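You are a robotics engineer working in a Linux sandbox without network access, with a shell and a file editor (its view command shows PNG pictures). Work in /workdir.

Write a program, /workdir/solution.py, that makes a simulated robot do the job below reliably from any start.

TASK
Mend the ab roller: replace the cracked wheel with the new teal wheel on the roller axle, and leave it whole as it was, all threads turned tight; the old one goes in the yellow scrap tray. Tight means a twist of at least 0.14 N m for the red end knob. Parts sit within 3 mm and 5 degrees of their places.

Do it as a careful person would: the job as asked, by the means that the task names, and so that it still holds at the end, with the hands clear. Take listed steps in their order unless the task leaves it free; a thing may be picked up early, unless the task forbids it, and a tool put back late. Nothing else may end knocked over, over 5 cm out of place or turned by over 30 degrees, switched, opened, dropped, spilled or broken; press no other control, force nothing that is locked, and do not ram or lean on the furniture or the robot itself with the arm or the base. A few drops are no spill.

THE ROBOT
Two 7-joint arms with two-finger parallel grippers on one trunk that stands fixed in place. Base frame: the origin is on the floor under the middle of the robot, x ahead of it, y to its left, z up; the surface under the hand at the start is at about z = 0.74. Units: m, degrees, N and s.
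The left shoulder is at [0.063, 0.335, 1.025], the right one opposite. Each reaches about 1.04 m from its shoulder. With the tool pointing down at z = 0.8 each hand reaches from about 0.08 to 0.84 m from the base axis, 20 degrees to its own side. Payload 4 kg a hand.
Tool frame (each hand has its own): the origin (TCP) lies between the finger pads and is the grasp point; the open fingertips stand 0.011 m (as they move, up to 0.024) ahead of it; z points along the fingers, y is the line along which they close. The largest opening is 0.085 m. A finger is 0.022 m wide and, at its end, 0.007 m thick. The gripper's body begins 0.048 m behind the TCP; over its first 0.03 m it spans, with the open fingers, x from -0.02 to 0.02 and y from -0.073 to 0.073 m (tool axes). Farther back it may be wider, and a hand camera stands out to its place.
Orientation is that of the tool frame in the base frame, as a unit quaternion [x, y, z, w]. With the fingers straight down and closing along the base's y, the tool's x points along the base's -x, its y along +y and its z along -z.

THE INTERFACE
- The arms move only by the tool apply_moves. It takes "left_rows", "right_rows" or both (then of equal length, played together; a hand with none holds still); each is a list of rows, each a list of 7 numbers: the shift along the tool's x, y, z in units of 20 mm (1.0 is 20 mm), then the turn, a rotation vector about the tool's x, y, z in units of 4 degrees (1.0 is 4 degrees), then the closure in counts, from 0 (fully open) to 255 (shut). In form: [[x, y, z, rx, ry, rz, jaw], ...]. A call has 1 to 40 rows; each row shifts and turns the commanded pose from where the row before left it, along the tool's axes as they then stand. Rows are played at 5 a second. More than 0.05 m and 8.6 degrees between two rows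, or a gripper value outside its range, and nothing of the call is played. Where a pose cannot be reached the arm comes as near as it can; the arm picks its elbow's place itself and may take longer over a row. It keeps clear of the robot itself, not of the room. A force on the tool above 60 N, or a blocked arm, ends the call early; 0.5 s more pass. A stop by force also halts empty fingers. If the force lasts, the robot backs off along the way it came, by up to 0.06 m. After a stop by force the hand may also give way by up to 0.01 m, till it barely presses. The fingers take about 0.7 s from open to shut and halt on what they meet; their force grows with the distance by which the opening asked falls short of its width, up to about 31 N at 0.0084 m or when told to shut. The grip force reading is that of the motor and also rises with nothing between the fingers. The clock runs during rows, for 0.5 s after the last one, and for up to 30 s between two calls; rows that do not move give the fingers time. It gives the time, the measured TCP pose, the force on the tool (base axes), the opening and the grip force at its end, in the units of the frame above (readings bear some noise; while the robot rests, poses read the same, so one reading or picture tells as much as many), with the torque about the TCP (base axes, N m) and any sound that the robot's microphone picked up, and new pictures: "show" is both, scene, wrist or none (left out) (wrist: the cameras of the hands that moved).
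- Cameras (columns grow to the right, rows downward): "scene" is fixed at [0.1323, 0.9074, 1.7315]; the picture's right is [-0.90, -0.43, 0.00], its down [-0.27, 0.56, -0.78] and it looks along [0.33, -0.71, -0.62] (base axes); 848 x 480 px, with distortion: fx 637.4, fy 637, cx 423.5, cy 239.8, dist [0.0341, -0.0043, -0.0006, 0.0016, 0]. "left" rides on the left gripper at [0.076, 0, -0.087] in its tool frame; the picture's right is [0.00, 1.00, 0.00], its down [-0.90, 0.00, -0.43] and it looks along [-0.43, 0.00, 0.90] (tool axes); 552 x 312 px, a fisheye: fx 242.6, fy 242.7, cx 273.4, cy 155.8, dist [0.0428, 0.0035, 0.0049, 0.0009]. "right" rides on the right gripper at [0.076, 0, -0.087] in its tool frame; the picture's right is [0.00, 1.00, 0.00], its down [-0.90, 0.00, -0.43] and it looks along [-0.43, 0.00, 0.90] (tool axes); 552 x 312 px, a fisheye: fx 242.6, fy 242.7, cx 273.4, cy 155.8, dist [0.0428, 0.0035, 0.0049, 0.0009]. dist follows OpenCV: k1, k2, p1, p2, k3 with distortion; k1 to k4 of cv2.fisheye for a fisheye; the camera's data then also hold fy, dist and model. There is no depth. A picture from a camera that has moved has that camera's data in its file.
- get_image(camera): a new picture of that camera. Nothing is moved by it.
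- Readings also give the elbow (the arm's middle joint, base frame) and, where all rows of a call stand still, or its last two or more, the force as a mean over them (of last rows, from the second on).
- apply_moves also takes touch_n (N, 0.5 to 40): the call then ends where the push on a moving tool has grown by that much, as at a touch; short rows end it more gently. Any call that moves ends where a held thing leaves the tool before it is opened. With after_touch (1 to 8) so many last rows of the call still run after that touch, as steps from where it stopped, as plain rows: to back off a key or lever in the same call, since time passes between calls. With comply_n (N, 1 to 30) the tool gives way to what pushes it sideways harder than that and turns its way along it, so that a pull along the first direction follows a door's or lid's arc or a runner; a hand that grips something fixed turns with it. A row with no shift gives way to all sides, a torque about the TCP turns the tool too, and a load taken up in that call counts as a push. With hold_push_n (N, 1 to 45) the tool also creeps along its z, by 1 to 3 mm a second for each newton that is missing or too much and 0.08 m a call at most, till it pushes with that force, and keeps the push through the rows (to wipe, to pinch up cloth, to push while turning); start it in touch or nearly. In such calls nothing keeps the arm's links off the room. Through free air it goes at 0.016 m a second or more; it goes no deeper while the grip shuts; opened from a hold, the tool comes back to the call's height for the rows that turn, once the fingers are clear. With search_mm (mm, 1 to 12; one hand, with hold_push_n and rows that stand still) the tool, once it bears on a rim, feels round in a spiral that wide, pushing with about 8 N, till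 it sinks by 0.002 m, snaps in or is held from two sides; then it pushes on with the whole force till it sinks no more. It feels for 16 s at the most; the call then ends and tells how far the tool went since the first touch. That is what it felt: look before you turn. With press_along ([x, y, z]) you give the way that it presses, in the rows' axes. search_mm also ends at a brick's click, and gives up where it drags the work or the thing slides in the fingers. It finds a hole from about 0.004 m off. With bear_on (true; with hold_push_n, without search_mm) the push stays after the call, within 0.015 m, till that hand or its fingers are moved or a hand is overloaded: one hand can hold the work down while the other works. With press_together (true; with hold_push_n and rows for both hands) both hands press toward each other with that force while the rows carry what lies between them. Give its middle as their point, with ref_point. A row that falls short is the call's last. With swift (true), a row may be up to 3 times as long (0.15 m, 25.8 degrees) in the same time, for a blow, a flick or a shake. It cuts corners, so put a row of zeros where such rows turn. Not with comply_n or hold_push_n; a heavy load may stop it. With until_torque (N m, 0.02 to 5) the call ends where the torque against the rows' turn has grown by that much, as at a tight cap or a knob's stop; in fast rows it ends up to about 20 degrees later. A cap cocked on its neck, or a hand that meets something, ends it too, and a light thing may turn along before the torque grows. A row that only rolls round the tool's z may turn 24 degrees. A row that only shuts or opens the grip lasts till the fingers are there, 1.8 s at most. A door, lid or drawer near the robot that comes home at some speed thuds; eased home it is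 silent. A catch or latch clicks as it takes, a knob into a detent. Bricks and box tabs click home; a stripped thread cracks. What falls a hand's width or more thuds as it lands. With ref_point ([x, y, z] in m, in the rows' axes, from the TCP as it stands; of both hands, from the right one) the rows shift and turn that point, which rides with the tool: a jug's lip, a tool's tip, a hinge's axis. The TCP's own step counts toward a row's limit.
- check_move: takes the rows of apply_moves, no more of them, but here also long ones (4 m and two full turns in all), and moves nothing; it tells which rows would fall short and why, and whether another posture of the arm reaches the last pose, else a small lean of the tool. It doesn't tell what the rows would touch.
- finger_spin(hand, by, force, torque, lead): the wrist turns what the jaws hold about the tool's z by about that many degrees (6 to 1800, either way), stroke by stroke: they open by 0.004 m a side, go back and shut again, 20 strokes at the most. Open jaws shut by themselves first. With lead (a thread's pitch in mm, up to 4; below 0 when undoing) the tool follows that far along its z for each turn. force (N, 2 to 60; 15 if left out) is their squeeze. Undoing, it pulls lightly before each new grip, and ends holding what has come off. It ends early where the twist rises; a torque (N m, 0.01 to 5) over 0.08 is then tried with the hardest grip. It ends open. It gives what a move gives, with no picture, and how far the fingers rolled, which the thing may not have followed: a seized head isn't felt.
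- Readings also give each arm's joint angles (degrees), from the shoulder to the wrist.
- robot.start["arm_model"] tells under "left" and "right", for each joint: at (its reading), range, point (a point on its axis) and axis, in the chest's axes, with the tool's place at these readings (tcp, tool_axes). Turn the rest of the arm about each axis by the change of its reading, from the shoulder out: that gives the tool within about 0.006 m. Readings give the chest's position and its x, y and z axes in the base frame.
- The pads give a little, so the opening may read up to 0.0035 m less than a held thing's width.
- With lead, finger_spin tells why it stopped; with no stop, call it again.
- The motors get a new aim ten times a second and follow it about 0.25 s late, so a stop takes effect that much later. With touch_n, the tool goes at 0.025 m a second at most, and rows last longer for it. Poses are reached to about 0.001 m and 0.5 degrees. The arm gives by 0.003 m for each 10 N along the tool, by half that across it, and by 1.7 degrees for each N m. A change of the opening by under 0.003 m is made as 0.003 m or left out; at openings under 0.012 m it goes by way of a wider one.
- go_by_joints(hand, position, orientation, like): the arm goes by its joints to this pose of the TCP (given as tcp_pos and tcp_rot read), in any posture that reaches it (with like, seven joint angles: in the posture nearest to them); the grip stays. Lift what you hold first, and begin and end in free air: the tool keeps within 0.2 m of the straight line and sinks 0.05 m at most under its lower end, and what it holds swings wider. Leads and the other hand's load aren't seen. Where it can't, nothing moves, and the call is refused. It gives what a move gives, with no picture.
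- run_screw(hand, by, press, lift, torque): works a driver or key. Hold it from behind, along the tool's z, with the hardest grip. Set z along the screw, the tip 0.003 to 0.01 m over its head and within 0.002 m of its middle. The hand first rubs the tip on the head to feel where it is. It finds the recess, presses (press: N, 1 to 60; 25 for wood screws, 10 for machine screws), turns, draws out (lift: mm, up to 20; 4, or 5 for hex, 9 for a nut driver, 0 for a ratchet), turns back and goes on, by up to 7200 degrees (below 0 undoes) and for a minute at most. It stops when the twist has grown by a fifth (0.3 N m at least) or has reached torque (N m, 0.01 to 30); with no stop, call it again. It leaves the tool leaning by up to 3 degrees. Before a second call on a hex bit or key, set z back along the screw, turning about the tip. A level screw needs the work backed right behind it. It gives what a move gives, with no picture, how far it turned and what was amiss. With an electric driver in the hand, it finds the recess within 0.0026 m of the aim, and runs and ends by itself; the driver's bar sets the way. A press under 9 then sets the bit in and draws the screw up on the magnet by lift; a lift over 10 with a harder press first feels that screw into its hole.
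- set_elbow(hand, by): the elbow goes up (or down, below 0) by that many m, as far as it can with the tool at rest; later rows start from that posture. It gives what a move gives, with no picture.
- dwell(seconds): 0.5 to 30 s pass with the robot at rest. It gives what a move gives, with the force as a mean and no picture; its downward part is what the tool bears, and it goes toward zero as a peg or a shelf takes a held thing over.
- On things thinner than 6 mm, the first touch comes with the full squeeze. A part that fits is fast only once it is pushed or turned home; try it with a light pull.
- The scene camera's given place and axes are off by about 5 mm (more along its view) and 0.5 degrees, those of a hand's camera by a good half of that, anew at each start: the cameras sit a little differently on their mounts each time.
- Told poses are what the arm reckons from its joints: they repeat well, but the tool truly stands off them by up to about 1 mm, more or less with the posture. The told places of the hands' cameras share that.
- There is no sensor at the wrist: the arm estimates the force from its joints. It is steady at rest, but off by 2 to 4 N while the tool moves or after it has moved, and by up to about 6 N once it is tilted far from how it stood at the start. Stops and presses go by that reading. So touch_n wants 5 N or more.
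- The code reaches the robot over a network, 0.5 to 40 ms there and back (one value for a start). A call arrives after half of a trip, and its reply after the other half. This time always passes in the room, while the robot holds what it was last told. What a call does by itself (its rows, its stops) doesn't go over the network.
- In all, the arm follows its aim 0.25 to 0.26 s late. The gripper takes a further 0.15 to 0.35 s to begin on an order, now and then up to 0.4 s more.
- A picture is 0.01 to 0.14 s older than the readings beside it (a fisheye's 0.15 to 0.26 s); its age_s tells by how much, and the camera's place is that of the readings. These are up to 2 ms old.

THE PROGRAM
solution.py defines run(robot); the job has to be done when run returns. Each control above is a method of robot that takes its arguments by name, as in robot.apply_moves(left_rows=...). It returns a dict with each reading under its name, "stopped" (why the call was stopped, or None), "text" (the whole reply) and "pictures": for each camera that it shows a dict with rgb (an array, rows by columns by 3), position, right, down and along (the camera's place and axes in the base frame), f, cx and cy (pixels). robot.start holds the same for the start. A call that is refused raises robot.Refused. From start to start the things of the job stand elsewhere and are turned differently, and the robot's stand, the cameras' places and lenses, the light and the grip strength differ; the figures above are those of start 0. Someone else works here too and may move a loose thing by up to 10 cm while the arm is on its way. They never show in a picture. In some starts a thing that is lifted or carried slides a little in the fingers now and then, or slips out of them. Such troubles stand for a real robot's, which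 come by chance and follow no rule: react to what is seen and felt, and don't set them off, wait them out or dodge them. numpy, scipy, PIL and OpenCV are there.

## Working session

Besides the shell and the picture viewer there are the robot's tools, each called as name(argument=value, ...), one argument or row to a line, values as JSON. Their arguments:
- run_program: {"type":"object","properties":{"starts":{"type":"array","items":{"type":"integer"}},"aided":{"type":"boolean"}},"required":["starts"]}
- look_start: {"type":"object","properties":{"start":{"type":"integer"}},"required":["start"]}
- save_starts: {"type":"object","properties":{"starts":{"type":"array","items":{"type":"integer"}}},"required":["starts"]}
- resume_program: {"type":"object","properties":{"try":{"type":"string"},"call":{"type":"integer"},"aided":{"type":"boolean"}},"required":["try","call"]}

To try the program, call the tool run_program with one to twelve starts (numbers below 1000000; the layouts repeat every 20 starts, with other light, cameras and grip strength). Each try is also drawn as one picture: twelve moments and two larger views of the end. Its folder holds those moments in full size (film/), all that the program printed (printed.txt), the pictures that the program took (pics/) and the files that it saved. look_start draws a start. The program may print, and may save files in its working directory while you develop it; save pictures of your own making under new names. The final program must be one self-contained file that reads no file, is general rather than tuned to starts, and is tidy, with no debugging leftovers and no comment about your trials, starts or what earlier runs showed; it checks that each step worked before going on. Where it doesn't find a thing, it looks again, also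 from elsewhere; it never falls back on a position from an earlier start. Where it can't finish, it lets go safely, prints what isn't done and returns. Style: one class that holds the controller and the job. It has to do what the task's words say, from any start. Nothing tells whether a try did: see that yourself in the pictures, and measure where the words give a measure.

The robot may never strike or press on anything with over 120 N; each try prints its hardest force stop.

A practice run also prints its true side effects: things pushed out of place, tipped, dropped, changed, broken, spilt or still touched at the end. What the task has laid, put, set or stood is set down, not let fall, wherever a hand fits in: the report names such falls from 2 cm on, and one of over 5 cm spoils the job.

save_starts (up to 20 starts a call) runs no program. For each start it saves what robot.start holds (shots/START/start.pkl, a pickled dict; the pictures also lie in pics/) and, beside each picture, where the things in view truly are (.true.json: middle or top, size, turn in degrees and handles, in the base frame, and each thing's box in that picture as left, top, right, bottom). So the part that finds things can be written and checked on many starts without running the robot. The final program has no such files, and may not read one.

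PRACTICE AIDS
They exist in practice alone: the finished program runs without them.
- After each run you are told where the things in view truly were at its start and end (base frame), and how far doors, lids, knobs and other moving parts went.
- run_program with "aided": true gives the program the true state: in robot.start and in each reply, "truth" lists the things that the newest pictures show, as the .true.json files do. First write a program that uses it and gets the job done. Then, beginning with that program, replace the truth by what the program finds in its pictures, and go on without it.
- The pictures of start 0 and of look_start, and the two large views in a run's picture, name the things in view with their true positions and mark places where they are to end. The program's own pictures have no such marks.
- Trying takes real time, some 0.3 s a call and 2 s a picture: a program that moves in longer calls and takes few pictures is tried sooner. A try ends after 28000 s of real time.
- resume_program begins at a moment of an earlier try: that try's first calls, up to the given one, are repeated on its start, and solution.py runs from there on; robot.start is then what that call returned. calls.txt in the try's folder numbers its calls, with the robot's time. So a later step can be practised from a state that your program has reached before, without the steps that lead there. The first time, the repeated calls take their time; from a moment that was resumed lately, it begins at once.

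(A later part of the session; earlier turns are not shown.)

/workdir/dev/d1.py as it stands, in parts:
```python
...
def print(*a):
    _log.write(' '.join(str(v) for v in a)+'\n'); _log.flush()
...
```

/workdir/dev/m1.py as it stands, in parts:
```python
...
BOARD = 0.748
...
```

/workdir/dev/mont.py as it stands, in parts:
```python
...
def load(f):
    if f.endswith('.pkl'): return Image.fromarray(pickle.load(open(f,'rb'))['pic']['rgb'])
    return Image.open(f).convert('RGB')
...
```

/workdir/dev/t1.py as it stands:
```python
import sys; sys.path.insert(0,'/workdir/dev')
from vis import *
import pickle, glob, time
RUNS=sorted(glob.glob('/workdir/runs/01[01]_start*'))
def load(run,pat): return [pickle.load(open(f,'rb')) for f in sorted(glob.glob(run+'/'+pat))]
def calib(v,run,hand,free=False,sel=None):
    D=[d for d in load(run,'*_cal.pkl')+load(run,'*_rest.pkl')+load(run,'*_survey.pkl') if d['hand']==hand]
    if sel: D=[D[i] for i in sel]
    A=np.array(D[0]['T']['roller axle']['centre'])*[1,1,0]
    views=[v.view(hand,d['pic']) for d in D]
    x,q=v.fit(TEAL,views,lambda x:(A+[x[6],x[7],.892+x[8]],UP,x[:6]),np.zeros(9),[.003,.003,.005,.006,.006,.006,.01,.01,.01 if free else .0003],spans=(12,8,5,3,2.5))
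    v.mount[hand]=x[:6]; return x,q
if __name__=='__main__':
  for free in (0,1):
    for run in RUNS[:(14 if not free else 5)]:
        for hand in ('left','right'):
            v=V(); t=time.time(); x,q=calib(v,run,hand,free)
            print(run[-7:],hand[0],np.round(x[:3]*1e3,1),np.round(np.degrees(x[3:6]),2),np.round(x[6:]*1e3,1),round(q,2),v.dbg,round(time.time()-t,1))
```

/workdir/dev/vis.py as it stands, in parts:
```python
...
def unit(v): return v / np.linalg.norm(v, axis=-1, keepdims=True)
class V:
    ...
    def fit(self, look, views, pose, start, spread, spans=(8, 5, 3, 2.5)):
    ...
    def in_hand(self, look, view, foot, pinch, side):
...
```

```bash
cd /workdir && ls runs/011_start0 | tr '\n' ' ' && ls runs/011_start0/film && nproc && cat dev/mont.py && python -c "
import json;d=json.load(open('start0/pics/000_scene.json'));print(d)"
```

```text
001_survey.pkl 002_survey.pkl 003_cal.pkl 004_cal.pkl 005_cal.pkl 006_cal.pkl 007_cal.pkl 008_rest.pkl 009_cal.pkl 010_cal.pkl 011_cal.pkl 012_cal.pkl 013_cal.pkl 014_rest.pkl 015_hover_new_teal_wheel.pkl 016_near_new_teal_wheel.pkl 017_before_new_teal_wheel.pkl 018_lifted_new_teal_wheel.pkl 019_lowered_new_teal_wheel.pkl 020_parked_new_teal_wheel.pkl 021_hold.pkl 022_overknob.pkl 023_atknob.pkl 024_off_red_end_knob.pkl 025_lowered_red_end_knob.pkl 026_parked_red_end_knob.pkl 027_onaxle_black_grip.pkl 028_gripped_black_grip.pkl 029_off_black_grip.pkl 030_lowered_black_grip.pkl 031_parked_black_grip.pkl 032_onaxle_white_collar.pkl 033_gripped_white_collar.pkl 034_off_white_collar.pkl 035_lowered_white_collar.pkl 036_parked_white_collar.pkl 037_onaxle_upper_teal_wheel.pkl 038_gripped_upper_teal_wheel.pkl 039_off_upper_teal_wheel.pkl 040_lowered_upper_teal_wheel.pkl 041_parked_upper_teal_wheel.pkl 042_onaxle_orange_spacer.pkl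 043_gripped_orange_spacer.pkl 044_off_orange_spacer.pkl 045_lowered_orange_spacer.pkl 046_parked_orange_spacer.pkl 047_onaxle_cracked_wheel.pkl 048_gripped_cracked_wheel.pkl 049_off_cracked_wheel.pkl 050_tray.pkl 051_lowered_cracked_wheel.pkl 052_parked_cracked_wheel.pkl 053_hover_new_teal_wheel.pkl 054_near_new_teal_wheel.pkl 055_before_new_teal_wheel.pkl 056_lifted_new_teal_wheel.pkl 057_above_new_teal_wheel.pkl 058_watch_new_teal_wheel.pkl 059_seated_new_teal_wheel.pkl 060_hover_orange_spacer.pkl 061_near_orange_spacer.pkl 062_before_orange_spacer.pkl 063_lifted_orange_spacer.pkl 064_above_orange_spacer.pkl 065_watch_orange_spacer.pkl 066_seated_orange_spacer.pkl 067_hover_upper_teal_wheel.pkl 068_near_upper_teal_wheel.pkl 069_before_upper_teal_wheel.pkl 070_lifted_upper_teal_wheel.pkl 071_above_upper_teal_wheel.pkl 072_watch_upper_teal_wheel.pkl 073_seated_upper_teal_wheel.pkl 074_hover_white_collar.pkl 075_near_white_collar.pkl 076_before_white_collar.pkl 077_lifted_white_collar.pkl 078_above_white_collar.pkl 079_watch_white_collar.pkl 080_seated_white_collar.pkl 081_hover_black_grip.pkl 082_near_black_grip.pkl 083_before_black_grip.pkl 084_lifted_black_grip.pkl 085_above_black_grip.pkl 086_watch_black_grip.pkl 087_seated_black_grip.pkl 088_hover_red_end_knob.pkl 089_near_red_end_knob.pkl 090_before_red_end_knob.pkl 091_lifted_red_end_knob.pkl 092_hold.pkl 093_above_red_end_knob.pkl 094_entered.pkl 095_tight.pkl 096_end.pkl 097_end.pkl calls.txt film film.png log.txt pics printed.txt solution.py 00_0s.png
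01_38s.png
02_69s.png
03_118s.png
04_170s.png
05_246s.png
06_340s.png
07_457s.png
08_581s.png
09_620s.png
10_727s.png
11_808s.png
2
import sys, pickle, numpy as np
from PIL import Image
def load(f):
    if f.endswith('.pkl'): return Image.fromarray(pickle.load(open(f,'rb'))['pic']['rgb'])
    return Image.open(f).convert('RGB')
# usage: mont.py out cols scale file[:l,t,r,b] ...
out, cols, sc = sys.argv[1], int(sys.argv[2]), float(sys.argv[3])
ims=[]
for a in sys.argv[4:]:
    f,*c=a.split(':'); im=load(f)
    if c: im=im.crop([int(v) for v in c[0].split(',')])
    s=float(c[1]) if len(c)>1 else sc
    ims.append(im.resize((int(im.width*s),int(im.height*s)),Image.BICUBIC))
w=max(i.width for i in ims); h=max(i.height for i in ims)
M=Image.new('RGB',(w*cols,h*((len(ims)+cols-1)//cols)))
for k,i in enumerate(ims): M.paste(i,((k%cols)*w,(k//cols)*h))
M.save(out)
{'position': [0.1323, 0.9074, 1.7315], 'right': [-0.9038, -0.4279, 0.0], 'down': [-0.2666, 0.5631, -0.7822], 'along': [0.3347, -0.707, -0.6231], 'f': 637.4, 'cx': 423.5, 'cy': 239.8, 'fy': 637.0, 'dist': [0.0341, -0.0043, -0.0006, 0.0016, 0], 'model': 'radial', 'age_s': 0.132}
```

View /workdir/start0/pics/000_scene.png

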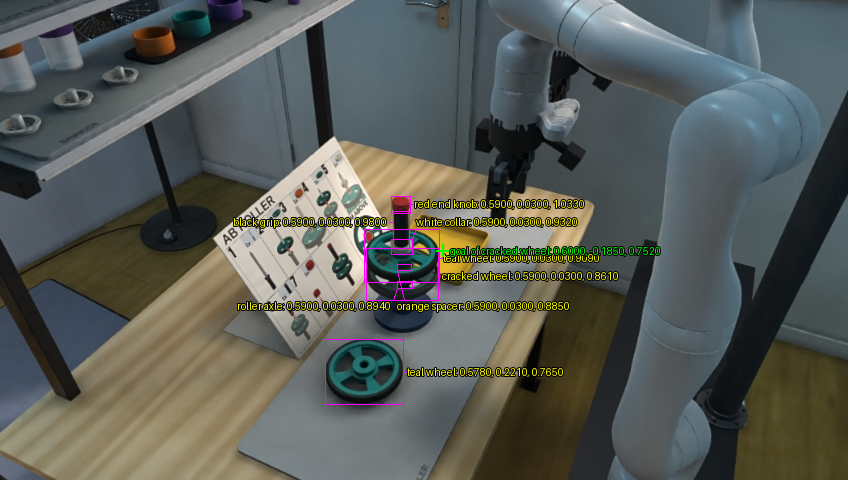

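```bash
cd /workdir/runs/011_start0 && python ../../dev/mont.py /tmp/m.png 3 1 001_survey.pkl 002_survey.pkl 008_rest.pkl 050_tray.pkl 074_hover_white_collar.pkl 076_before_white_collar.pkl 078_above_white_collar.pkl 079_watch_white_collar.pkl 080_seated_white_collar.pkl 093_above_red_end_knob.pkl 096_end.pkl 097_end.pkl
```

```text
(no output)
```

View /tmp/m.png

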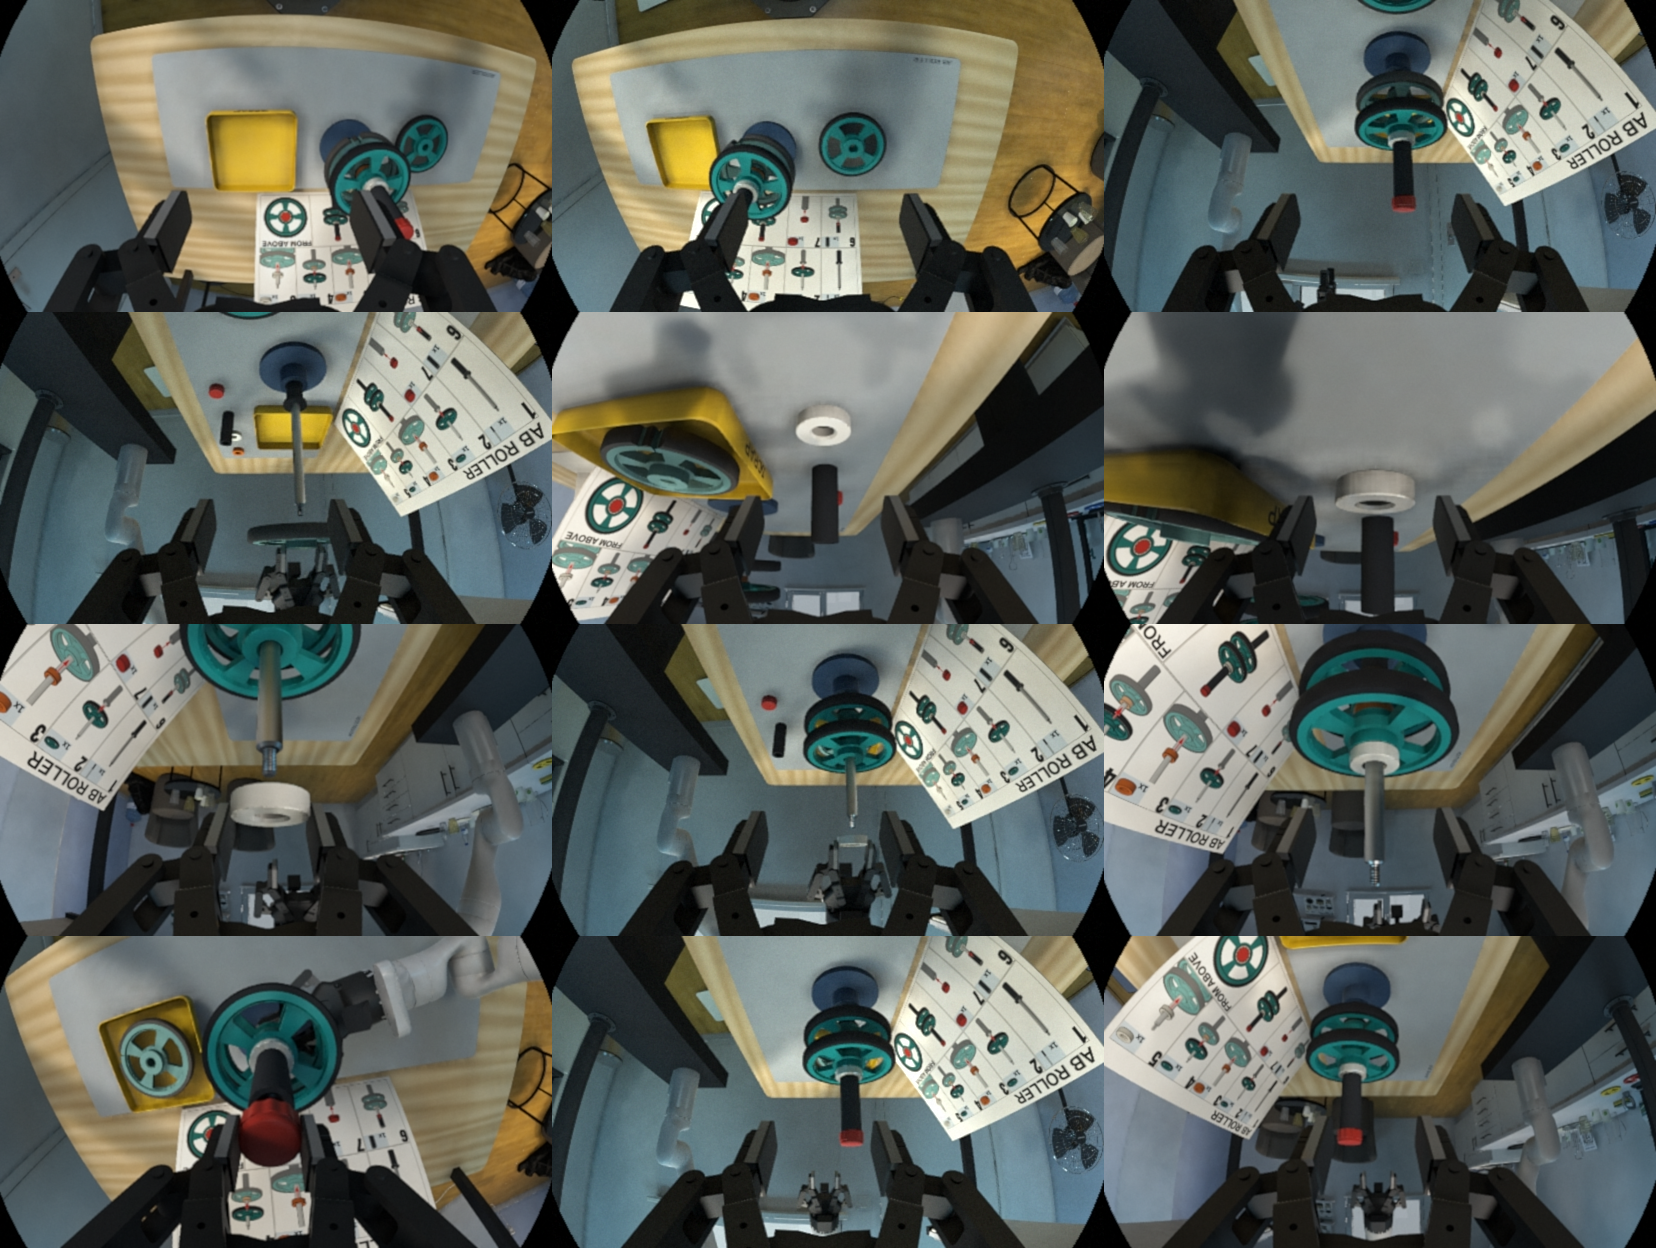

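```bash
cd /workdir/runs && python - <<'E'
import re,glob,numpy as np
for r in sorted(glob.glob('01[01]_start*')):
    L=open(r+'/log.txt').read().split('\n'); A=[]
    for l in L:
        m=re.search(r'axle (\[.*?\])',l)
        if l.startswith('LOOK') and m: A.append(eval(m.group(1)))
    A=np.array(A); print(r,'axle',A[0,:2],'drift max',np.round(abs(A-A[0]).max(0)*1e3,1),'end',np.round((A[-1]-A[0])*1e3,1))
    for i,l in enumerate(L):
        if l.startswith('MOVED') or l.startswith('LOST'):
            print('   ',l[:90])
            for k in [k for k in L[max(0,i-12):i] if k.startswith('LOOK')][-3:]: print('        ',k[:110])
E
grep -h -A7 "above black" 011_start0/log.txt 011_start1/log.txt | cut -c1-170
```

```text
010_start10 axle [0.49 0.03] drift max [1. 1. 0.] end [0. 0. 0.]
010_start6 axle [ 0.64 -0.02] drift max [1. 1. 0.] end [0. 0. 0.]
011_start0 axle [0.59 0.03] drift max [1. 0. 0.] end [-1.  0.  0.]
011_start1 axle [ 0.49 -0.07] drift max [1. 1. 0.] end [0. 1. 0.]
011_start11 axle [ 0.59 -0.07] drift max [ 16. 234. 180.] end [  16. -219.   -1.]
011_start12 axle [ 0.64 -0.07] drift max [1. 1. 0.] end [0. 0. 0.]
011_start13 axle [ 0.49 -0.07] drift max [1. 1. 0.] end [1. 1. 0.]
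    MOVED LATE orange spacer [ 0.086 -0.018  0.   ]
         LOOK 60 446.5 hover orange spacer w 0.0648 [0.34, -0.429, 0.755] tilt 0 yaw -89.0 intool [24.2, -0.9, 91.6] ax
         LOOK 61 448.5 near orange spacer w 0.0648 [0.426, -0.447, 0.755] tilt 0 yaw -77.0 intool [30.4, -86.2, 18.1] a
         LOOK 62 449.5 before orange spacer w 0.0648 [0.426, -0.447, 0.755] tilt 0 yaw -77.0 intool [30.4, -86.2, 18.1]
    LOST red end knob
         LOOK 93 601.1 near red end knob w 0.0648 [0.329, -0.13, 0.757] tilt 0 yaw 90.0 intool [-0.9, 1.2, 45.4] axle [
         LOOK 94 603.0 before red end knob w 0.0648 [0.329, -0.13, 0.757] tilt 0 yaw 90.0 intool [-1.3, 1.8, 42.3] axle
         LOOK 95 606.3 lifted red end knob w 0.0 [0.329, -0.13, 0.757] tilt 0 yaw 90.0 intool [-1.7, 1.7, 41.4] axle [0
011_start2 axle [0.54 0.03] drift max [1. 2. 0.] end [-1.  0.  0.]
011_start3 axle [0.54 0.08] drift max [1. 1. 0.] end [0. 0. 0.]
    MOVED LATE white collar [0.001 0.053 0.   ]
         LOOK 74 533.6 hover white collar w 0.0651 [0.39, -0.18, 0.754] tilt 0 yaw -89.0 intool [26.6, -0.4, 90.8] axle
         LOOK 75 537.1 near white collar w 0.0651 [0.391, -0.127, 0.754] tilt 0 yaw -89.0 intool [-21.1, -1.2, 65.6] ax
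         LOOK 76 538.1 before white collar w 0.0651 [0.391, -0.127, 0.754] tilt 0 yaw -89.0 intool [-21.1, -1.2, 65.6] 
011_start4 axle [ 0.49 -0.12] drift max [0. 0. 0.] end [0. 0. 0.]
    LOST new teal wheel
         LOOK 17 57.3 before new teal wheel w 0.0651 [0.414, 0.105, 0.765] tilt 0 yaw -171.0 intool [16.2, -0.1, 27.4] 
         LOOK 18 61.2 lifted new teal wheel w 0.0432 [0.414, 0.104, 0.785] tilt 0 yaw -171.0 intool [14.8, 0.4, 28.6] a
         LOOK 19 63.6 lowered new teal wheel w 0.0087 [0.517, 0.204, 0.765] tilt 0 yaw -171.0 intool [20.4, -7.4, 43.9]
011_start5 axle [0.59 0.03] drift max [1. 1. 0.] end [-1.  0.  0.]
011_start7 axle [ 0.49 -0.07] drift max [1. 1. 0.] end [-1.  0.  0.]
011_start8 axle [ 0.49 -0.02] drift max [0. 0. 0.] end [0. 0. 0.]
011_start9 axle [0.49 0.03] drift max [1. 1. 0.] end [ 0. -1.  0.]
    MOVED LATE white collar [-0.02  -0.066  0.   ]
         LOOK 74 536.1 hover white collar w 0.0651 [0.341, -0.23, 0.754] tilt 0 yaw -89.0 intool [26.7, -0.7, 91.2] axl
         LOOK 75 538.8 near white collar w 0.0651 [0.321, -0.296, 0.754] tilt 0 yaw -88.0 intool [66.7, 20.0, -14.2] ax
         LOOK 76 539.8 before white collar w 0.0651 [0.321, -0.296, 0.754] tilt 0 yaw -88.0 intool [66.7, 20.0, -14.2] 
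LOOK 85 594.0 above black grip w 0.0251 [0.591, 0.03, 1.089] tilt 1 yaw -39.0 intool [17.5, -0.2, 30.5] axle [0.59, 0.03, 0.894] -37.0
LOOK 86 595.0 watch black grip w 0.0645 [0.591, 0.03, 1.089] tilt 1 yaw -39.0 intool [-165.2, 40.8, 143.6] axle [0.59, 0.03, 0.894] -37.0
  go r [0.5899, 0.0226, 1.077] err [0.0, 0.7, 14.3] 0.3 F [-5.7, -4.0, -0.8] J [18.0, 35.0, 4.0, 64.0, -45.0, 75.0, -94.0] STOP stopped in row 9 (right hand): the force o
RETRY black grip 1.0143
  go r [0.5899, 0.0246, 1.0973] err [-0.1, -1.0, 1.2] 0.4 F [-5.3, -3.9, -1.7] J [18.0, 34.0, 4.0, 64.0, -45.0, 74.0, -95.0] 
  go r [0.5899, 0.0246, 1.0973] err [0.1, -1.0, 0.8] 0.5 F [-5.3, -3.9, -1.7] J [18.0, 34.0, 4.0, 64.0, -45.0, 74.0, -95.0] 
  go r [0.5899, 0.0246, 1.0973] err [0.7, 0.2, 0.7] 0.2 F [-5.0, -3.7, -1.7] J [18.0, 35.0, 4.0, 63.0, -45.0, 75.0, -95.0] 
  go r [0.5899, 0.0246, 1.077] err [0.1, -1.0, -0.1] 0.2 F [-5.5, -4.1, 1.3] J [17.0, 35.0, 4.0, 66.0, -45.0, 73.0, -93.0] 
--
LOOK 85 562.7 above black grip w 0.024 [0.49, -0.07, 1.089] tilt 0 yaw -88.0 intool [17.2, -0.4, 31.8] axle [0.49, -0.07, 0.894] -87.0
LOOK 86 563.7 watch black grip w 0.0648 [0.49, -0.07, 1.089] tilt 0 yaw -88.0 intool [-166.3, 39.8, 144.5] axle [0.49, -0.07, 0.894] -87.0
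  go r [0.4897, -0.0785, 1.0776] err [-0.1, 0.5, 14.9] 0.2 F [-0.9, -0.5, -2.1] J [23.0, 19.0, 24.0, 91.0, -51.0, 78.0, -76.0] STOP stopped in row 9 (right hand): the for
RETRY black grip 1.0149
  go r [0.4897, -0.0765, 1.0985] err [-0.6, -0.4, 0.6] 0.1 F [-1.6, -1.3, -1.5] J [24.0, 19.0, 24.0, 90.0, -51.0, 79.0, -77.0] 
  go r [0.4897, -0.0765, 1.0985] err [0.0, -0.2, 0.4] 0.2 F [-1.2, -1.2, -2.4] J [23.0, 19.0, 24.0, 90.0, -51.0, 79.0, -77.0] 
  go r [0.4897, -0.0765, 1.0776] err [-0.3, -0.8, 0.3] 0.3 F [-1.0, -1.6, 0.8] J [23.0, 20.0, 24.0, 93.0, -52.0, 76.0, -74.0] 
  go r [0.4897, -0.0765, 1.0256] err [-0.1, -0.8, 0.1] 0.4 F [-2.2, -3.3, 1.2] J [22.0, 23.0, 22.0, 99.0, -55.0, 71.0, -66.0] 
```

```bash
cd /workdir/runs && python - <<'E'
import re,glob,numpy as np
for r in sorted(glob.glob('01[01]_start*')):
    L=open(r+'/log.txt').read().split('\n')
    T=[[float(v) for v in re.findall(r'-?\d+\.?\d*',l)] for l in L if l.startswith('TW ')]
    if not T: continue
    T=np.array(T); pre=T[T[:,0]<2150]; post=T[T[:,0]>2160]
    d=lambda a:(a[:,3]-a[:,1],a[:,4]-a[:,2])
    F=[l.split()[4] for l in L if l.startswith('  jaw l')][-3:-1]
    print(r[4:],F,'pre R',np.round([d(pre)[0].min(),d(pre)[0].max()],2),'L',np.round([d(pre)[1].min(),d(pre)[1].max()],2),'post',np.round(d(post),2).tolist(),[l for l in L if l.startswith('TIGHT')])
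E
cat 011_start0/printed.txt | head; grep -n "check_move" -r ../dev/*.py | head -3
```

```text
start10 ['25.5', '16.1'] pre R [-0.23  0.16] L [-0.26  0.18] post [[0.3], [-0.38]] ['TIGHT 2170 (0.24, -0.11) (0.02, -0.01)']
start6 ['37.1', '22.4'] pre R [-0.12  0.14] L [-0.28  0.25] post [[0.17], [-0.27]] ['TIGHT 2170 (0.28, 0.13) (-0.06, 0.49)']
start0 ['30.3', '19.0'] pre R [-0.17  0.16] L [-0.19  0.18] post [[0.43], [-0.09]] ['TIGHT 2170 (0.08, 0.08) (-0.16, 0.25)']
start1 ['37.4', '23.3'] pre R [-0.05  0.19] L [-0.18  0.25] post [[0.13], [-0.5]] ['TIGHT 2170 (0.17, -0.21) (-0.15, -0.01)']
start11 ['21.7', '0.3'] pre R [-0.31  0.14] L [-0.02  0.03] post [[-0.28, -0.19, -0.09, -0.12, 0.08, -0.05, 0.02, -0.06, 0.03, 0.07, 0.01, 0.19, 0.06, 0.13, 0.04, 0.16, 0.24, 0.18, 0.15, -0.03, -0.02, -0.06, -0.13, -0.05, 0.03, -0.02, -0.03, 0.1, 0.04, 0.11, 0.0, -0.08, -0.01, -0.08, 0.0], [0.02, 0.03, 0.02, -0.02, 0.02, -0.02, 0.0, 0.0, 0.0, -0.02, -0.01, -0.01, 0.0, -0.01, 0.0, -0.01, 0.0, -0.01, 0.0, -0.03, -0.02, -0.01, 0.0, -0.01, 0.0, 0.0, -0.02, -0.01, 0.01, 0.0, -0.01, 0.01, 0.01, 0.01, -0.01]] []
start12 ['29.0', '17.4'] pre R [-0.3  0.1] L [-0.15  0.2 ] post [[-0.09, 0.03, -0.01, 0.33], [-0.07, -0.14, -0.15, -0.13]] ['TIGHT 2275 (0.33, -0.66) (0.07, -0.37)']
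start2 ['31.7', '32.1'] pre R [-0.18  0.21] L [-0.17  0.23] post [[0.09, 0.52], [-0.23, -0.47]] ['TIGHT 2205 (0.07, 0.33) (-0.12, 0.51)']
start3 ['37.4', '19.7'] pre R [-0.3   0.23] L [-0.16  0.29] post [[0.34], [-0.19]] ['TIGHT 2170 (0.38, -0.32) (-0.01, -0.13)']
start5 ['32.8', '32.5'] pre R [-0.13  0.17] L [-0.24  0.18] post [[0.09, 0.67], [0.03, -0.34]] ['TIGHT 2205 (-0.27, -0.96) (-0.36, -0.82)']
start7 ['39.2', '20.4'] pre R [-0.17  0.18] L [-0.26  0.14] post [[0.02, 0.28], [-0.2, -0.42]] ['TIGHT 2205 (0.25, -0.63) (-0.02, -0.41)']
start8 ['37.0', '22.9'] pre R [-0.13  0.22] L [-0.14  0.06] post [[0.33], [-0.19]] ['TIGHT 2170 (0.45, -0.4) (0.09, -0.12)']
start9 ['41.0', '21.6'] pre R [-0.18  0.18] L [-0.37  0.21] post [[0.18, 0.34, 0.31], [-0.11, 0.01, -0.14]] ['TIGHT 2240 (0.28, -0.47) (0.02, -0.26)']
../dev/e1.py:20:    print(robot.check_move(right_rows=[[0,0,1,0,0,0,0]]))
```

```bash
cd /workdir/runs && python - <<'E'
import re,glob,numpy as np
for r in sorted(glob.glob('01[01]_start*')):
    L=open(r+'/log.txt').read().split('\n')
    g=lambda t:[l.split()[-1] for l in L if l.startswith('LOOK') and t in l][:1]
    F=[l.split()[4] for l in L if l.startswith('  jaw l 0 ')]
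    R=[l.split()[4] for l in L if l.startswith('  jaw r 0 ')]
    print(r[4:],F[1:2],R[:1],g(' hold'),g('atknob'),g('off red'),'|',g('entered'),g('tight'),g(' end w'))
E
sed -n 1,12p 011_start0/calls.txt | cut -c1-150; grep -A3 -B1 "'ok'\|fall short\|check_move" 00*/printed.txt | head -12 | cut -c1-400
```

```text
start10 ['25.7'] ['25.9'] ['-90.0'] ['-90.0'] ['-87.0'] | ['-88.0'] ['-99.0'] ['-99.0']
start6 ['36.1'] ['36.7'] ['-90.0'] ['-90.0'] ['-89.0'] | ['-88.0'] ['-102.0'] ['-102.0']
start0 ['31.2'] ['31.0'] ['-90.0'] ['-90.0'] ['-37.0'] | ['-38.0'] ['-47.0'] ['-47.0']
start1 ['37.8'] ['37.5'] ['-90.0'] ['-90.0'] ['-87.0'] | ['-87.0'] ['-99.0'] ['-98.0']
start11 ['31.5'] ['31.9'] ['-90.0'] ['-90.0'] ['-88.0'] | ['-86.0'] [] ['-86.0']
start12 ['28.7'] ['28.8'] ['-90.0'] ['-90.0'] ['-89.0'] | ['-89.0'] ['158.0'] ['159.0']
start13 ['32.6'] ['32.6'] ['-90.0'] ['-90.0'] ['-88.0'] | [] [] []
start2 ['32.1'] ['31.5'] ['-90.0'] ['-90.0'] ['-89.0'] | ['-89.0'] ['-105.0'] ['-105.0']
start3 ['38.1'] ['38.0'] ['-90.0'] ['-90.0'] ['-89.0'] | ['-89.0'] ['-102.0'] ['-101.0']
start4 [] [] [] [] [] | [] [] []
start5 ['33.1'] ['32.8'] ['-90.0'] ['-90.0'] ['-89.0'] | ['-89.0'] ['-103.0'] ['-103.0']
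start7 ['38.5'] ['38.8'] ['-90.0'] ['-90.0'] ['-88.0'] | ['-88.0'] ['-134.0'] ['-134.0']
start8 ['36.6'] ['36.8'] ['-90.0'] ['-90.0'] ['-88.0'] | ['-88.0'] ['-101.0'] ['-100.0']
start9 ['41.4'] ['41.8'] ['-90.0'] ['-90.0'] ['-88.0'] | ['-88.0'] ['-168.0'] ['-167.0']
1 1.4 s apply_moves
2 3.2 s apply_moves
3 4.2 s dwell
4 4.2 s get_image
5 5.2 s dwell
6 5.2 s get_image
7 7.1 s apply_moves
8 9.4 s apply_moves
9 10.4 s dwell
10 10.4 s get_image
11 13.2 s apply_moves
12 14.2 s dwell
```

```bash
cd /workdir && python - <<'E'
import pickle,numpy as np
for s in range(20):
    d=pickle.load(open(f'shots/{s}/start.pkl','rb'))
    print(s,*[(np.round(d[h+'_tcp_pos'],2).tolist(),np.round(d[h+'_joint angles']).astype(int).tolist()) for h in('left','right')])
print([ (j['range']) for j in d['arm_model']['right']['joints']] if 'joints' in d['arm_model']['right'] else d['arm_model']['right'].keys())
E
grep -h "fall\|reach" runs/00[0-3]*/printed.txt | head -5 | cut -c1-500; grep -h "^  go" runs/011_start0/log.txt | sed -n 1,12p | cut -c1-140
```

```text
0 ([0.35, 0.15, 1.19], [33, 4, 0, 76, 0, 99, 148]) ([0.36, -0.1, 1.19], [36, 10, -1, 70, 0, 101, 143])
1 ([0.37, 0.07, 1.19], [38, 13, -3, 64, 1, 103, 140]) ([0.33, -0.19, 1.19], [27, -1, -1, 81, 0, 100, 152])
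2 ([0.33, 0.19, 1.23], [34, 0, 7, 72, 0, 108, 152]) ([0.36, -0.09, 1.21], [36, 11, -2, 63, 0, 106, 142])
3 ([0.3, 0.23, 1.22], [82, -11, 45, 80, 8, 107, 145]) ([0.36, -0.11, 1.18], [35, 9, -2, 73, 0, 99, 143])
4 ([0.36, 0.09, 1.18], [34, 11, -5, 71, 1, 98, 141]) ([0.31, -0.21, 1.22], [89, -9, 53, 79, 7, 106, 145])
5 ([0.42, 0.2, 1.12], [-20, 15, -54, 81, 12, 90, 147]) ([0.34, -0.16, 1.17], [18, 2, -13, 81, 0, 97, 149])
6 ([0.34, 0.16, 1.22], [32, 3, 2, 72, 0, 105, 150]) ([0.42, -0.19, 1.12], [-22, 17, -59, 80, 15, 90, 144])
7 ([0.36, 0.1, 1.15], [32, 10, -6, 77, 1, 94, 142]) ([0.31, -0.22, 1.23], [91, -10, 53, 77, 8, 109, 144])
8 ([0.43, 0.16, 1.12], [6, 14, -24, 78, 6, 89, 150]) ([0.42, -0.2, 1.12], [-23, 17, -59, 81, 14, 90, 145])
9 ([0.4, 0.23, 1.12], [-42, 24, -86, 85, 24, 93, 137]) ([0.35, -0.13, 1.21], [33, 7, -2, 69, 0, 103, 145])
10 ([0.35, 0.13, 1.15], [12, 7, -25, 80, 3, 93, 143]) ([0.36, -0.1, 1.15], [34, 9, -4, 78, 1, 94, 142])
11 ([0.36, 0.12, 1.17], [31, 8, -6, 76, 1, 96, 144]) ([0.33, -0.17, 1.19], [29, 1, 0, 80, 0, 100, 150])
12 ([0.45, 0.1, 1.12], [16, 21, -23, 68, 8, 92, 142]) ([0.34, -0.17, 1.19], [31, 1, 1, 79, 0, 100, 150])
13 ([0.37, 0.08, 1.2], [38, 13, -1, 63, 0, 104, 141]) ([0.37, -0.27, 1.16], [118, -27, 70, 87, 26, 101, 135])
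14 ([0.37, 0.09, 1.16], [33, 11, -7, 74, 1, 95, 141]) ([0.31, -0.21, 1.21], [74, -7, 41, 80, 5, 105, 149])
15 ([0.45, 0.1, 1.12], [15, 20, -24, 69, 8, 92, 143]) ([0.33, -0.18, 1.22], [33, 1, 4, 74, 0, 105, 151])
16 ([0.36, 0.12, 1.17], [23, 7, -13, 76, 2, 97, 143]) ([0.41, -0.21, 1.17], [-19, 12, -49, 74, 9, 98, 152])
17 ([0.35, 0.14, 1.21], [28, 6, -5, 70, 0, 105, 146]) ([0.35, -0.14, 1.16], [11, 6, -26, 80, 3, 94, 143])
18 ([0.36, 0.1, 1.21], [33, 11, -6, 65, 1, 104, 142]) ([0.39, -0.25, 1.18], [-42, 11, -69, 76, 10, 100, 155])
19 ([0.43, 0.17, 1.12], [-5, 16, -40, 78, 10, 90, 146]) ([0.34, -0.17, 1.22], [29, 2, -1, 73, 0, 105, 150])
dict_keys(['at', 'range', 'point', 'axis', 'slides', 'tcp', 'tool_axes'])
{'stopped': None, 'text': 'every row is in reach', 'every row is in reach': '', 'truth': [{'name': 'teal wheel', 'centre': [0.578, 0.221, 0.765], 'size': [0.15, 0.15, 0.034], 'yaw': 140.0, 'tilt': 0, 'foot_top_z': [0.748, 0.782]}, {'name': 'orange spacer', 'centre': [0.59, 0.03, 0.885], 'size': [0.038, 0.036, 0.014], 'yaw': -90.0, 'tilt': 0, 'foot_top_z': [0.878, 0.892]}, {'name': 'teal wheel', 'centre': [0.59, 0.03, 0.909], 'size': [0.15, 0.15, 0.034], 'yaw': -90.0, 'tilt': 0, 'foot_top_z': [0.
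  go r [0.45, -0.14, 1.16] err [0.6, -0.4, -0.5] 0.1 F [-3.0, -0.2, 2.0] J [27.0, 17.0, 2.0, 65.0, -1.0, 98.0, 155.0] 
  go l [0.45, 0.16, 1.16] err [-0.6, 0.1, 0.4] 0.1 F [-0.9, -0.4, 2.3] J [26.0, 16.0, 3.0, 67.0, -1.0, 97.0, 158.0] 
  go r [0.42, -0.3, 1.16] err [-0.2, 0.7, 0.0] 0.1 F [0.0, -1.3, -1.4] J [4.0, 7.0, -1.0, 79.0, 0.0, 95.0, 175.0] 
  go l [0.57, 0.05, 1.1] err [1.1, 1.6, 1.2] 0.0 F [0.9, 1.6, 2.5] J [29.0, 41.0, 2.0, 37.0, -1.0, 102.0, 152.0] 
  go l [0.59, 0.1, 1.085] err [0.5, -0.4, -0.4] 0.2 F [-1.5, 1.9, 1.1] J [24.0, 36.0, 42.0, 71.0, -63.0, 93.0, -73.0] 
  go l [0.59, 0.1, 0.97] err [0.0, 0.5, -0.3] 0.2 F [-2.4, 0.2, 1.2] J [25.0, 42.0, 40.0, 83.0, -68.0, 84.0, -59.0] 
  go l [0.5901, 0.1006, 1.085] err [0.0, 0.4, 1.2] 0.3 F [-2.6, 0.3, 1.4] J [25.0, 36.0, 43.0, 71.0, -64.0, 94.0, -73.0] 
  go l [0.55, 0.25, 1.085] err [-0.1, -0.3, -0.5] 0.3 F [-2.9, 0.7, 1.1] J [11.0, 33.0, 45.0, 77.0, -58.0, 103.0, -57.0] 
  go r [0.57, 0.01, 1.1] err [-0.4, 1.1, 0.1] 0.2 F [-2.1, -3.1, 1.3] J [32.0, 45.0, -6.0, 30.0, 4.0, 103.0, 145.0] 
  go r [0.59, -0.04, 1.085] err [0.4, 0.0, -0.3] 0.3 F [-6.7, -2.0, 2.4] J [23.0, 34.0, 26.0, 69.0, -57.0, 84.0, -82.0] 
  go r [0.59, -0.04, 0.97] err [0.6, -0.4, 0.6] 0.2 F [-3.8, -2.2, 3.2] J [23.0, 40.0, 25.0, 81.0, -62.0, 73.0, -67.0] 
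  go r [0.5904, -0.0399, 1.085] err [-0.2, 0.0, 0.1] 0.3 F [-4.4, -2.6, 0.0] J [23.0, 34.0, 26.0, 69.0, -56.0, 84.0, -82.0] 
```

```bash
cd /workdir
cat > dev/v2.py <<'E'
from collections import namedtuple
import cv2
import numpy as np
from scipy.spatial.transform import Rotation
UP = np.array([0.0, 0.0, 1.0]); BOARD = 0.748
Look = namedtuple('Look', 'form radius height bevel tint gap')
View = namedtuple('View', 'hand rgb eye axes lens')
TEAL = Look('ring', 0.0671, 0.0263, 0, (-1, 0.7, 0.3), 0.5)
LK = dict(teal=TEAL, cracked=TEAL._replace(gap=0.2), red=Look('drum', 0.0165, 0.018, 0.001, (1, -0.7, -0.3), 0.6), orange=Look('drum', 0.019, 0.014, 0.001, (1, -0.4, -0.6), 0.6),
          white=Look('washer', 0.021, 0.012, 0.001, (0.2, 0.3, 0.5), 0.2), black=Look('drum', 0.015, 0.085, 0.001, (-0.4, -0.4, -0.2), 0.5), stand=Look('drum', 0.065, 0.012, 0.001, (-1, 0, 0.6), 0.3))
from vis import V as V0, unit
class V(V0):
    @staticmethod
    def outline(look, foot, axis, n):
        radius, height = look.radius - look.bevel, look.height - 2 * look.bevel
        axis = axis[..., None, :]
        foot = foot[..., None, :] + look.bevel * axis
        above = -(foot * axis).sum(-1, keepdims=True)
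        near = -foot - above * axis
        limb = np.minimum(radius / np.linalg.norm(near, axis=-1, keepdims=True), 1)
        near = unit(near); side = np.cross(axis, near)
        phi = (np.arange(n)[:, None] + 0.5) * 2 * np.pi / n
        out = np.cos(phi) * near + np.sin(phi) * side
        front, along = np.cos(phi) > limb, np.cross(axis, out)
        top = foot + height * axis
        edges = []
        if look.form == 'ring':
            edges.append((top + radius * out, along, out, front | True))
        else:
            edges.append((top + radius * out, along, np.where(above > height, out, axis), (front != (above > height)) | (look.form == 'washer') & (above > height + 0.03) & V.RIM))
            edges.append((foot + radius * out, along, np.where(above < 0, out, -axis), front != (above < 0)))
            m = int(n * height / radius / 8) + 1
            for sign in (1, -1):
                flank = limb * near + sign * np.sqrt(1 - limb ** 2) * side
                points = foot + radius * flank + (np.arange(m)[:, None] + 0.5) / m * height * axis
                edges.append((points, axis + 0 * points, flank + 0 * points, points[..., :1] < 9))
            if look.form == 'washer':
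                edges.append(((top + look.bevel * axis + (0.0088 + look.bevel * 0.5) * out)[..., ::2, :], along[..., ::2, :], -out[..., ::2, :], (front | True)[..., ::2, :] & (above > height + 0.03)))
        points, tangents, outward, seen = (np.concatenate(v, -2) for v in zip(*edges))
        normals = unit(np.cross(points, tangents))
        normals *= np.sign((normals * outward).sum(-1, keepdims=True))
        return points + look.bevel * normals, normals, seen[..., 0]
    RIM = True
E
cat > dev/t3.py <<'E'
import sys; sys.path.insert(0,'/workdir/dev')
import t1, os, pickle, collections
from v2 import *
from t1 import RUNS, load, calib
KEY={'new teal wheel':('teal',.034,.024,.044),'upper teal wheel':('teal',.034,.024,.044),'cracked wheel':('cracked',.034,.024,.044),'red end knob':('red',.018,0.009,.033),'orange spacer':('orange',.014,.002,.038),'white collar':('white',.012,.002,.042),'black grip':('black',.085,.052,.03)}
f='/tmp/cal.pkl'
if not os.path.exists(f):
    C={}
    for run in RUNS:
        v=V(); off={h:calib(v,run,h)[0][6:8] for h in ('left','right')}; C[run]=(v.mount,off)
    pickle.dump(C,open(f,'wb'))
CAL=pickle.load(open(f,'rb'))
def items(tags,key=None):
    for run in RUNS:
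        v=V(); v.mount,off=CAL[run]
        for tag in tags:
            for d in load(run,f'*_{tag}_*.pkl'):
                name=d['tag'].split(' ',1)[1]; k,h,pinch,w=KEY[name]
                if key and k!=key: continue
                yield run,v,d,name,k,h,pinch,w,v.view(d['hand'],d['pic'])
if __name__=='__main__':
  for key in ('white','orange','red','black'):
    D=[i for i in items(['lifted','off','above','lowered'],key) if i[2]['width']>.02 and not (i[0].endswith('t11'))]
    for bevel in (0,.001,.002,.003):
        R=[]
        for run,v,d,name,k,h,pinch,w,view in D[::2]:
            c=np.array(d['T'][name]['centre']); rot=d['pose'][1]; side=rot[:,1]
            # free radius and height with the centre at its true place
            class L(Look): pass
            x=np.zeros(4)
            look=LK[k]._replace(bevel=bevel)
            orig=V.outline
            cur={}
            def pose(x):
                cur['x']=x; return c+x[2]*side+(x[3]-(h+x[1])/2)*UP,UP
            v.outline=lambda look,f,a,n: orig(look._replace(radius=look.radius+cur['x'][0],height=look.height+cur['x'][1]),f,a,n) if 1 else 0
            def fitx():
                return v.fit(look,[view],pose,np.zeros(4),[.003,.003,.002,.002])
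            try: x,sh=fitx()
            except Exception as e: continue
            finally: del v.outline
            R.append([(look.radius+x[0])*1e3,(h+x[1])*1e3,x[2]*1e3,x[3]*1e3,sh,v.dbg[0] if v.dbg else 9])
        R=np.array(R); print(key,bevel,len(R),np.round(np.median(R,0),2),'mad',np.round(np.median(abs(R-np.median(R,0)),0)*1.48,2))
E
time python dev/t3.py
```

```text
Traceback (most recent call last):
  File "/workdir/dev/t3.py", line 10, in <module>
    v=V(); off={h:calib(v,run,h)[0][6:8] for h in ('left','right')}; C[run]=(v.mount,off)
                  ~~~~~^^^^^^^^^
  File "/workdir/dev/t1.py", line 11, in calib
    x,q=v.fit(TEAL,views,lambda x:(A+[x[6],x[7],.892+x[8]],UP,x[:6]),np.zeros(9),[.003,.003,.005,.006,.006,.006,.01,.01,.01 if free else .0003],spans=(12,8,5,3,2.5))
        ~~~~~^^^^^^^^^^^^^^^^^^^^^^^^^^^^^^^^^^^^^^^^^^^^^^^^^^^^^^^^^^^^^^^^^^^^^^^^^^^^^^^^^^^^^^^^^^^^^^^^^^^^^^^^^^^^^^^^^^^^^^^^^^^^^^^^^^^^^^^^^^^^^^^^^^^^^^^^
  File "/workdir/dev/vis.py", line 67, in fit
    points, normals, seen = shape(x)
                            ~~~~~^^^
  File "/workdir/dev/vis.py", line 66, in shape
    def shape(x): return self.outline(look, *self.to_camera(view, *pose(x)), 96)
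                         ~~~~~~~~~~~~^^^^^^^^^^^^^^^^^^^^^^^^^^^^^^^^^^^^^^^^^^^
  File "/workdir/dev/v2.py", line 15, in outline
    radius, height = look.radius - look.bevel, look.height - 2 * look.bevel
                                   ^^^^^^^^^^
AttributeError: 'Look' object has no attribute 'bevel'

real	0m1.117s
user	0m0.953s
sys	0m0.202s
```

```bash
cd /workdir && sed -i 's/^from t1 import RUNS, load, calib/from t1 import RUNS, load, calib\nt1.TEAL=TEAL/' dev/t3.py && time python dev/t3.py
```

```text
white 0 22 [20.59 11.8   0.08 -0.05  0.75  0.26] mad [0.35 0.29 1.08 0.38 0.18 0.02]
white 0.001 0 nan mad nan
white 0.002 23 [20.87 12.84  0.03 -0.08  0.63  0.26] mad [0.3  0.47 0.99 0.4  0.16 0.03]
white 0.003 0 nan mad nan
orange 0 21 [18.69 13.72  0.25  0.35  0.93  0.25] mad [0.2  0.27 0.73 0.46 0.03 0.01]
orange 0.001 0 nan mad nan
orange 0.002 24 [18.89 14.88  0.25  0.19  0.98  0.25] mad [0.15 0.35 0.68 0.51 0.01 0.  ]
orange 0.003 0 nan mad nan
red 0 21 [16.   18.24 -0.13 -1.16  0.75  0.47] mad [0.3  0.7  1.09 0.94 0.03 0.03]
red 0.001 22 [16.14 18.91 -0.2  -1.15  0.75  0.49] mad [0.37 0.68 0.98 0.92 0.05 0.04]
red 0.002 20 [16.26 19.74 -0.21 -1.16  0.75  0.5 ] mad [0.19 0.72 0.81 0.95 0.05 0.04]
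red 0.003 22 [16.45 20.37 -0.08 -1.12  0.75  0.5 ] mad [0.23 0.71 0.89 0.93 0.05 0.01]
black 0 0 nan mad nan
black 0.001 20 [12.53 86.81  0.15 -0.96  0.78  0.26] mad [0.11 0.78 1.03 0.31 0.02 0.01]
black 0.002 17 [12.54 87.45  0.23 -1.14  0.78  0.26] mad [0.14 0.79 0.8  0.33 0.03 0.01]
black 0.003 0 nan mad nan
numpy/_core/fromnumeric.py:3860: RuntimeWarning: Mean of empty slice.
  return _methods._mean(a, axis=axis, dtype=dtype,
numpy/_core/_methods.py:144: RuntimeWarning: invalid value encountered in scalar divide
  ret = ret.dtype.type(ret / rcount)

real	0m14.801s
user	0m11.767s
sys	0m3.065s
```

```bash
cd /workdir && cat > dev/t4.py <<'E'
import sys; sys.path.insert(0,'/workdir/dev')
from t3 import *
LK['white']=LK['white']._replace(radius=.02075,height=.0123); LK['orange']=LK['orange']._replace(radius=.0188,height=.0142); LK['red']=LK['red']._replace(radius=.0161,height=.0189); LK['black']=LK['black']._replace(radius=.0125,height=.0865)
V.RIM=int(sys.argv[1])>0
S=collections.defaultdict(list)
for run,v,d,name,k,h,pinch,w,view in items(['lifted','off','above','lowered']):
    if d['width']<.02 or run.endswith('t11'): continue
    pos,rot=d['pose']; t=d['T'][name]
    if k=='red': nom=pos-UP*.0245
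    else: nom=pos+rot@[.011,0,np.sqrt(.0571**2-(w/2-.005)**2)-.032]-pinch*UP
    ah=np.cross(rot[:,1],UP); tr=np.array(t['centre'])-h/2*UP-nom
    x,sc,sh=v.in_hand(LK[k],view,nom,pinch,rot[:,1])
    if k!='red' and (abs(tr@ah)>.003 or abs(tr[2])>.003): print(run[-7:],d['tag'],'true ahead/up',np.round([tr@ah*1e3,tr[2]*1e3],1),t['tilt'],'seen',np.round(x[[0,2]]*1e3,1),round(np.degrees(x[3]),1))
    S[k].append([tr@ah*1e3,(x[0]+(h/2-pinch)*x[3]-tr@ah)*1e3,(x[2]-tr[2])*1e3,x[1]*1e3,np.degrees(x[3]),sc,sh])
for k in S:
    a=np.array(S[k]); print(k,len(a),'med',np.round(np.median(a,0),2),'sd',np.round(a.std(0),2),'min',np.round(a.min(0)[-2:],2))
E
python dev/t4.py 1; python dev/t4.py 0 | grep '^white'
```

```text
_start3 above white collar true ahead/up [-1.8 -5.9] 2 seen [-3.2 -5.7] 2.5
teal 97 med [0.2  0.47 0.03 0.37 0.06 0.8  0.9 ] sd [0.59 0.61 0.4  0.54 0.24 0.03 0.04] min [0.68 0.64]
orange 48 med [ 0.05  0.18 -0.09 -0.01 -0.4   0.86  0.96] sd [0.75 1.11 0.44 0.72 0.97 0.06 0.05] min [0.76 0.63]
black 48 med [ 0.13 -1.62 -1.39  0.1  -0.52  0.86  0.67] sd [0.57 8.33 0.56 0.86 1.8  0.15 0.12] min [0.35 0.4 ]
red 46 med [ 0.13  0.08 -1.9  -0.39  0.14  0.83  0.73] sd [0.69 0.88 0.66 0.73 0.3  0.08 0.06] min [0.71 0.56]
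white 46 med [ 0.14 -0.12 -0.15 -0.02 -0.    0.89  0.75] sd [0.67 1.91 0.93 0.72 1.69 0.19 0.2 ] min [0.44 0.3 ]
cracked 24 med [-0.01 -0.45 -0.18  0.05  0.18  0.79  0.86] sd [0.77 1.06 0.33 0.69 0.31 0.05 0.08] min [0.61 0.61]
white 46 med [ 0.14  0.06 -0.2   0.04 -0.12  0.89  0.67] sd [0.67 2.39 1.07 0.7  2.09 0.19 0.19] min [0.43 0.41]
```

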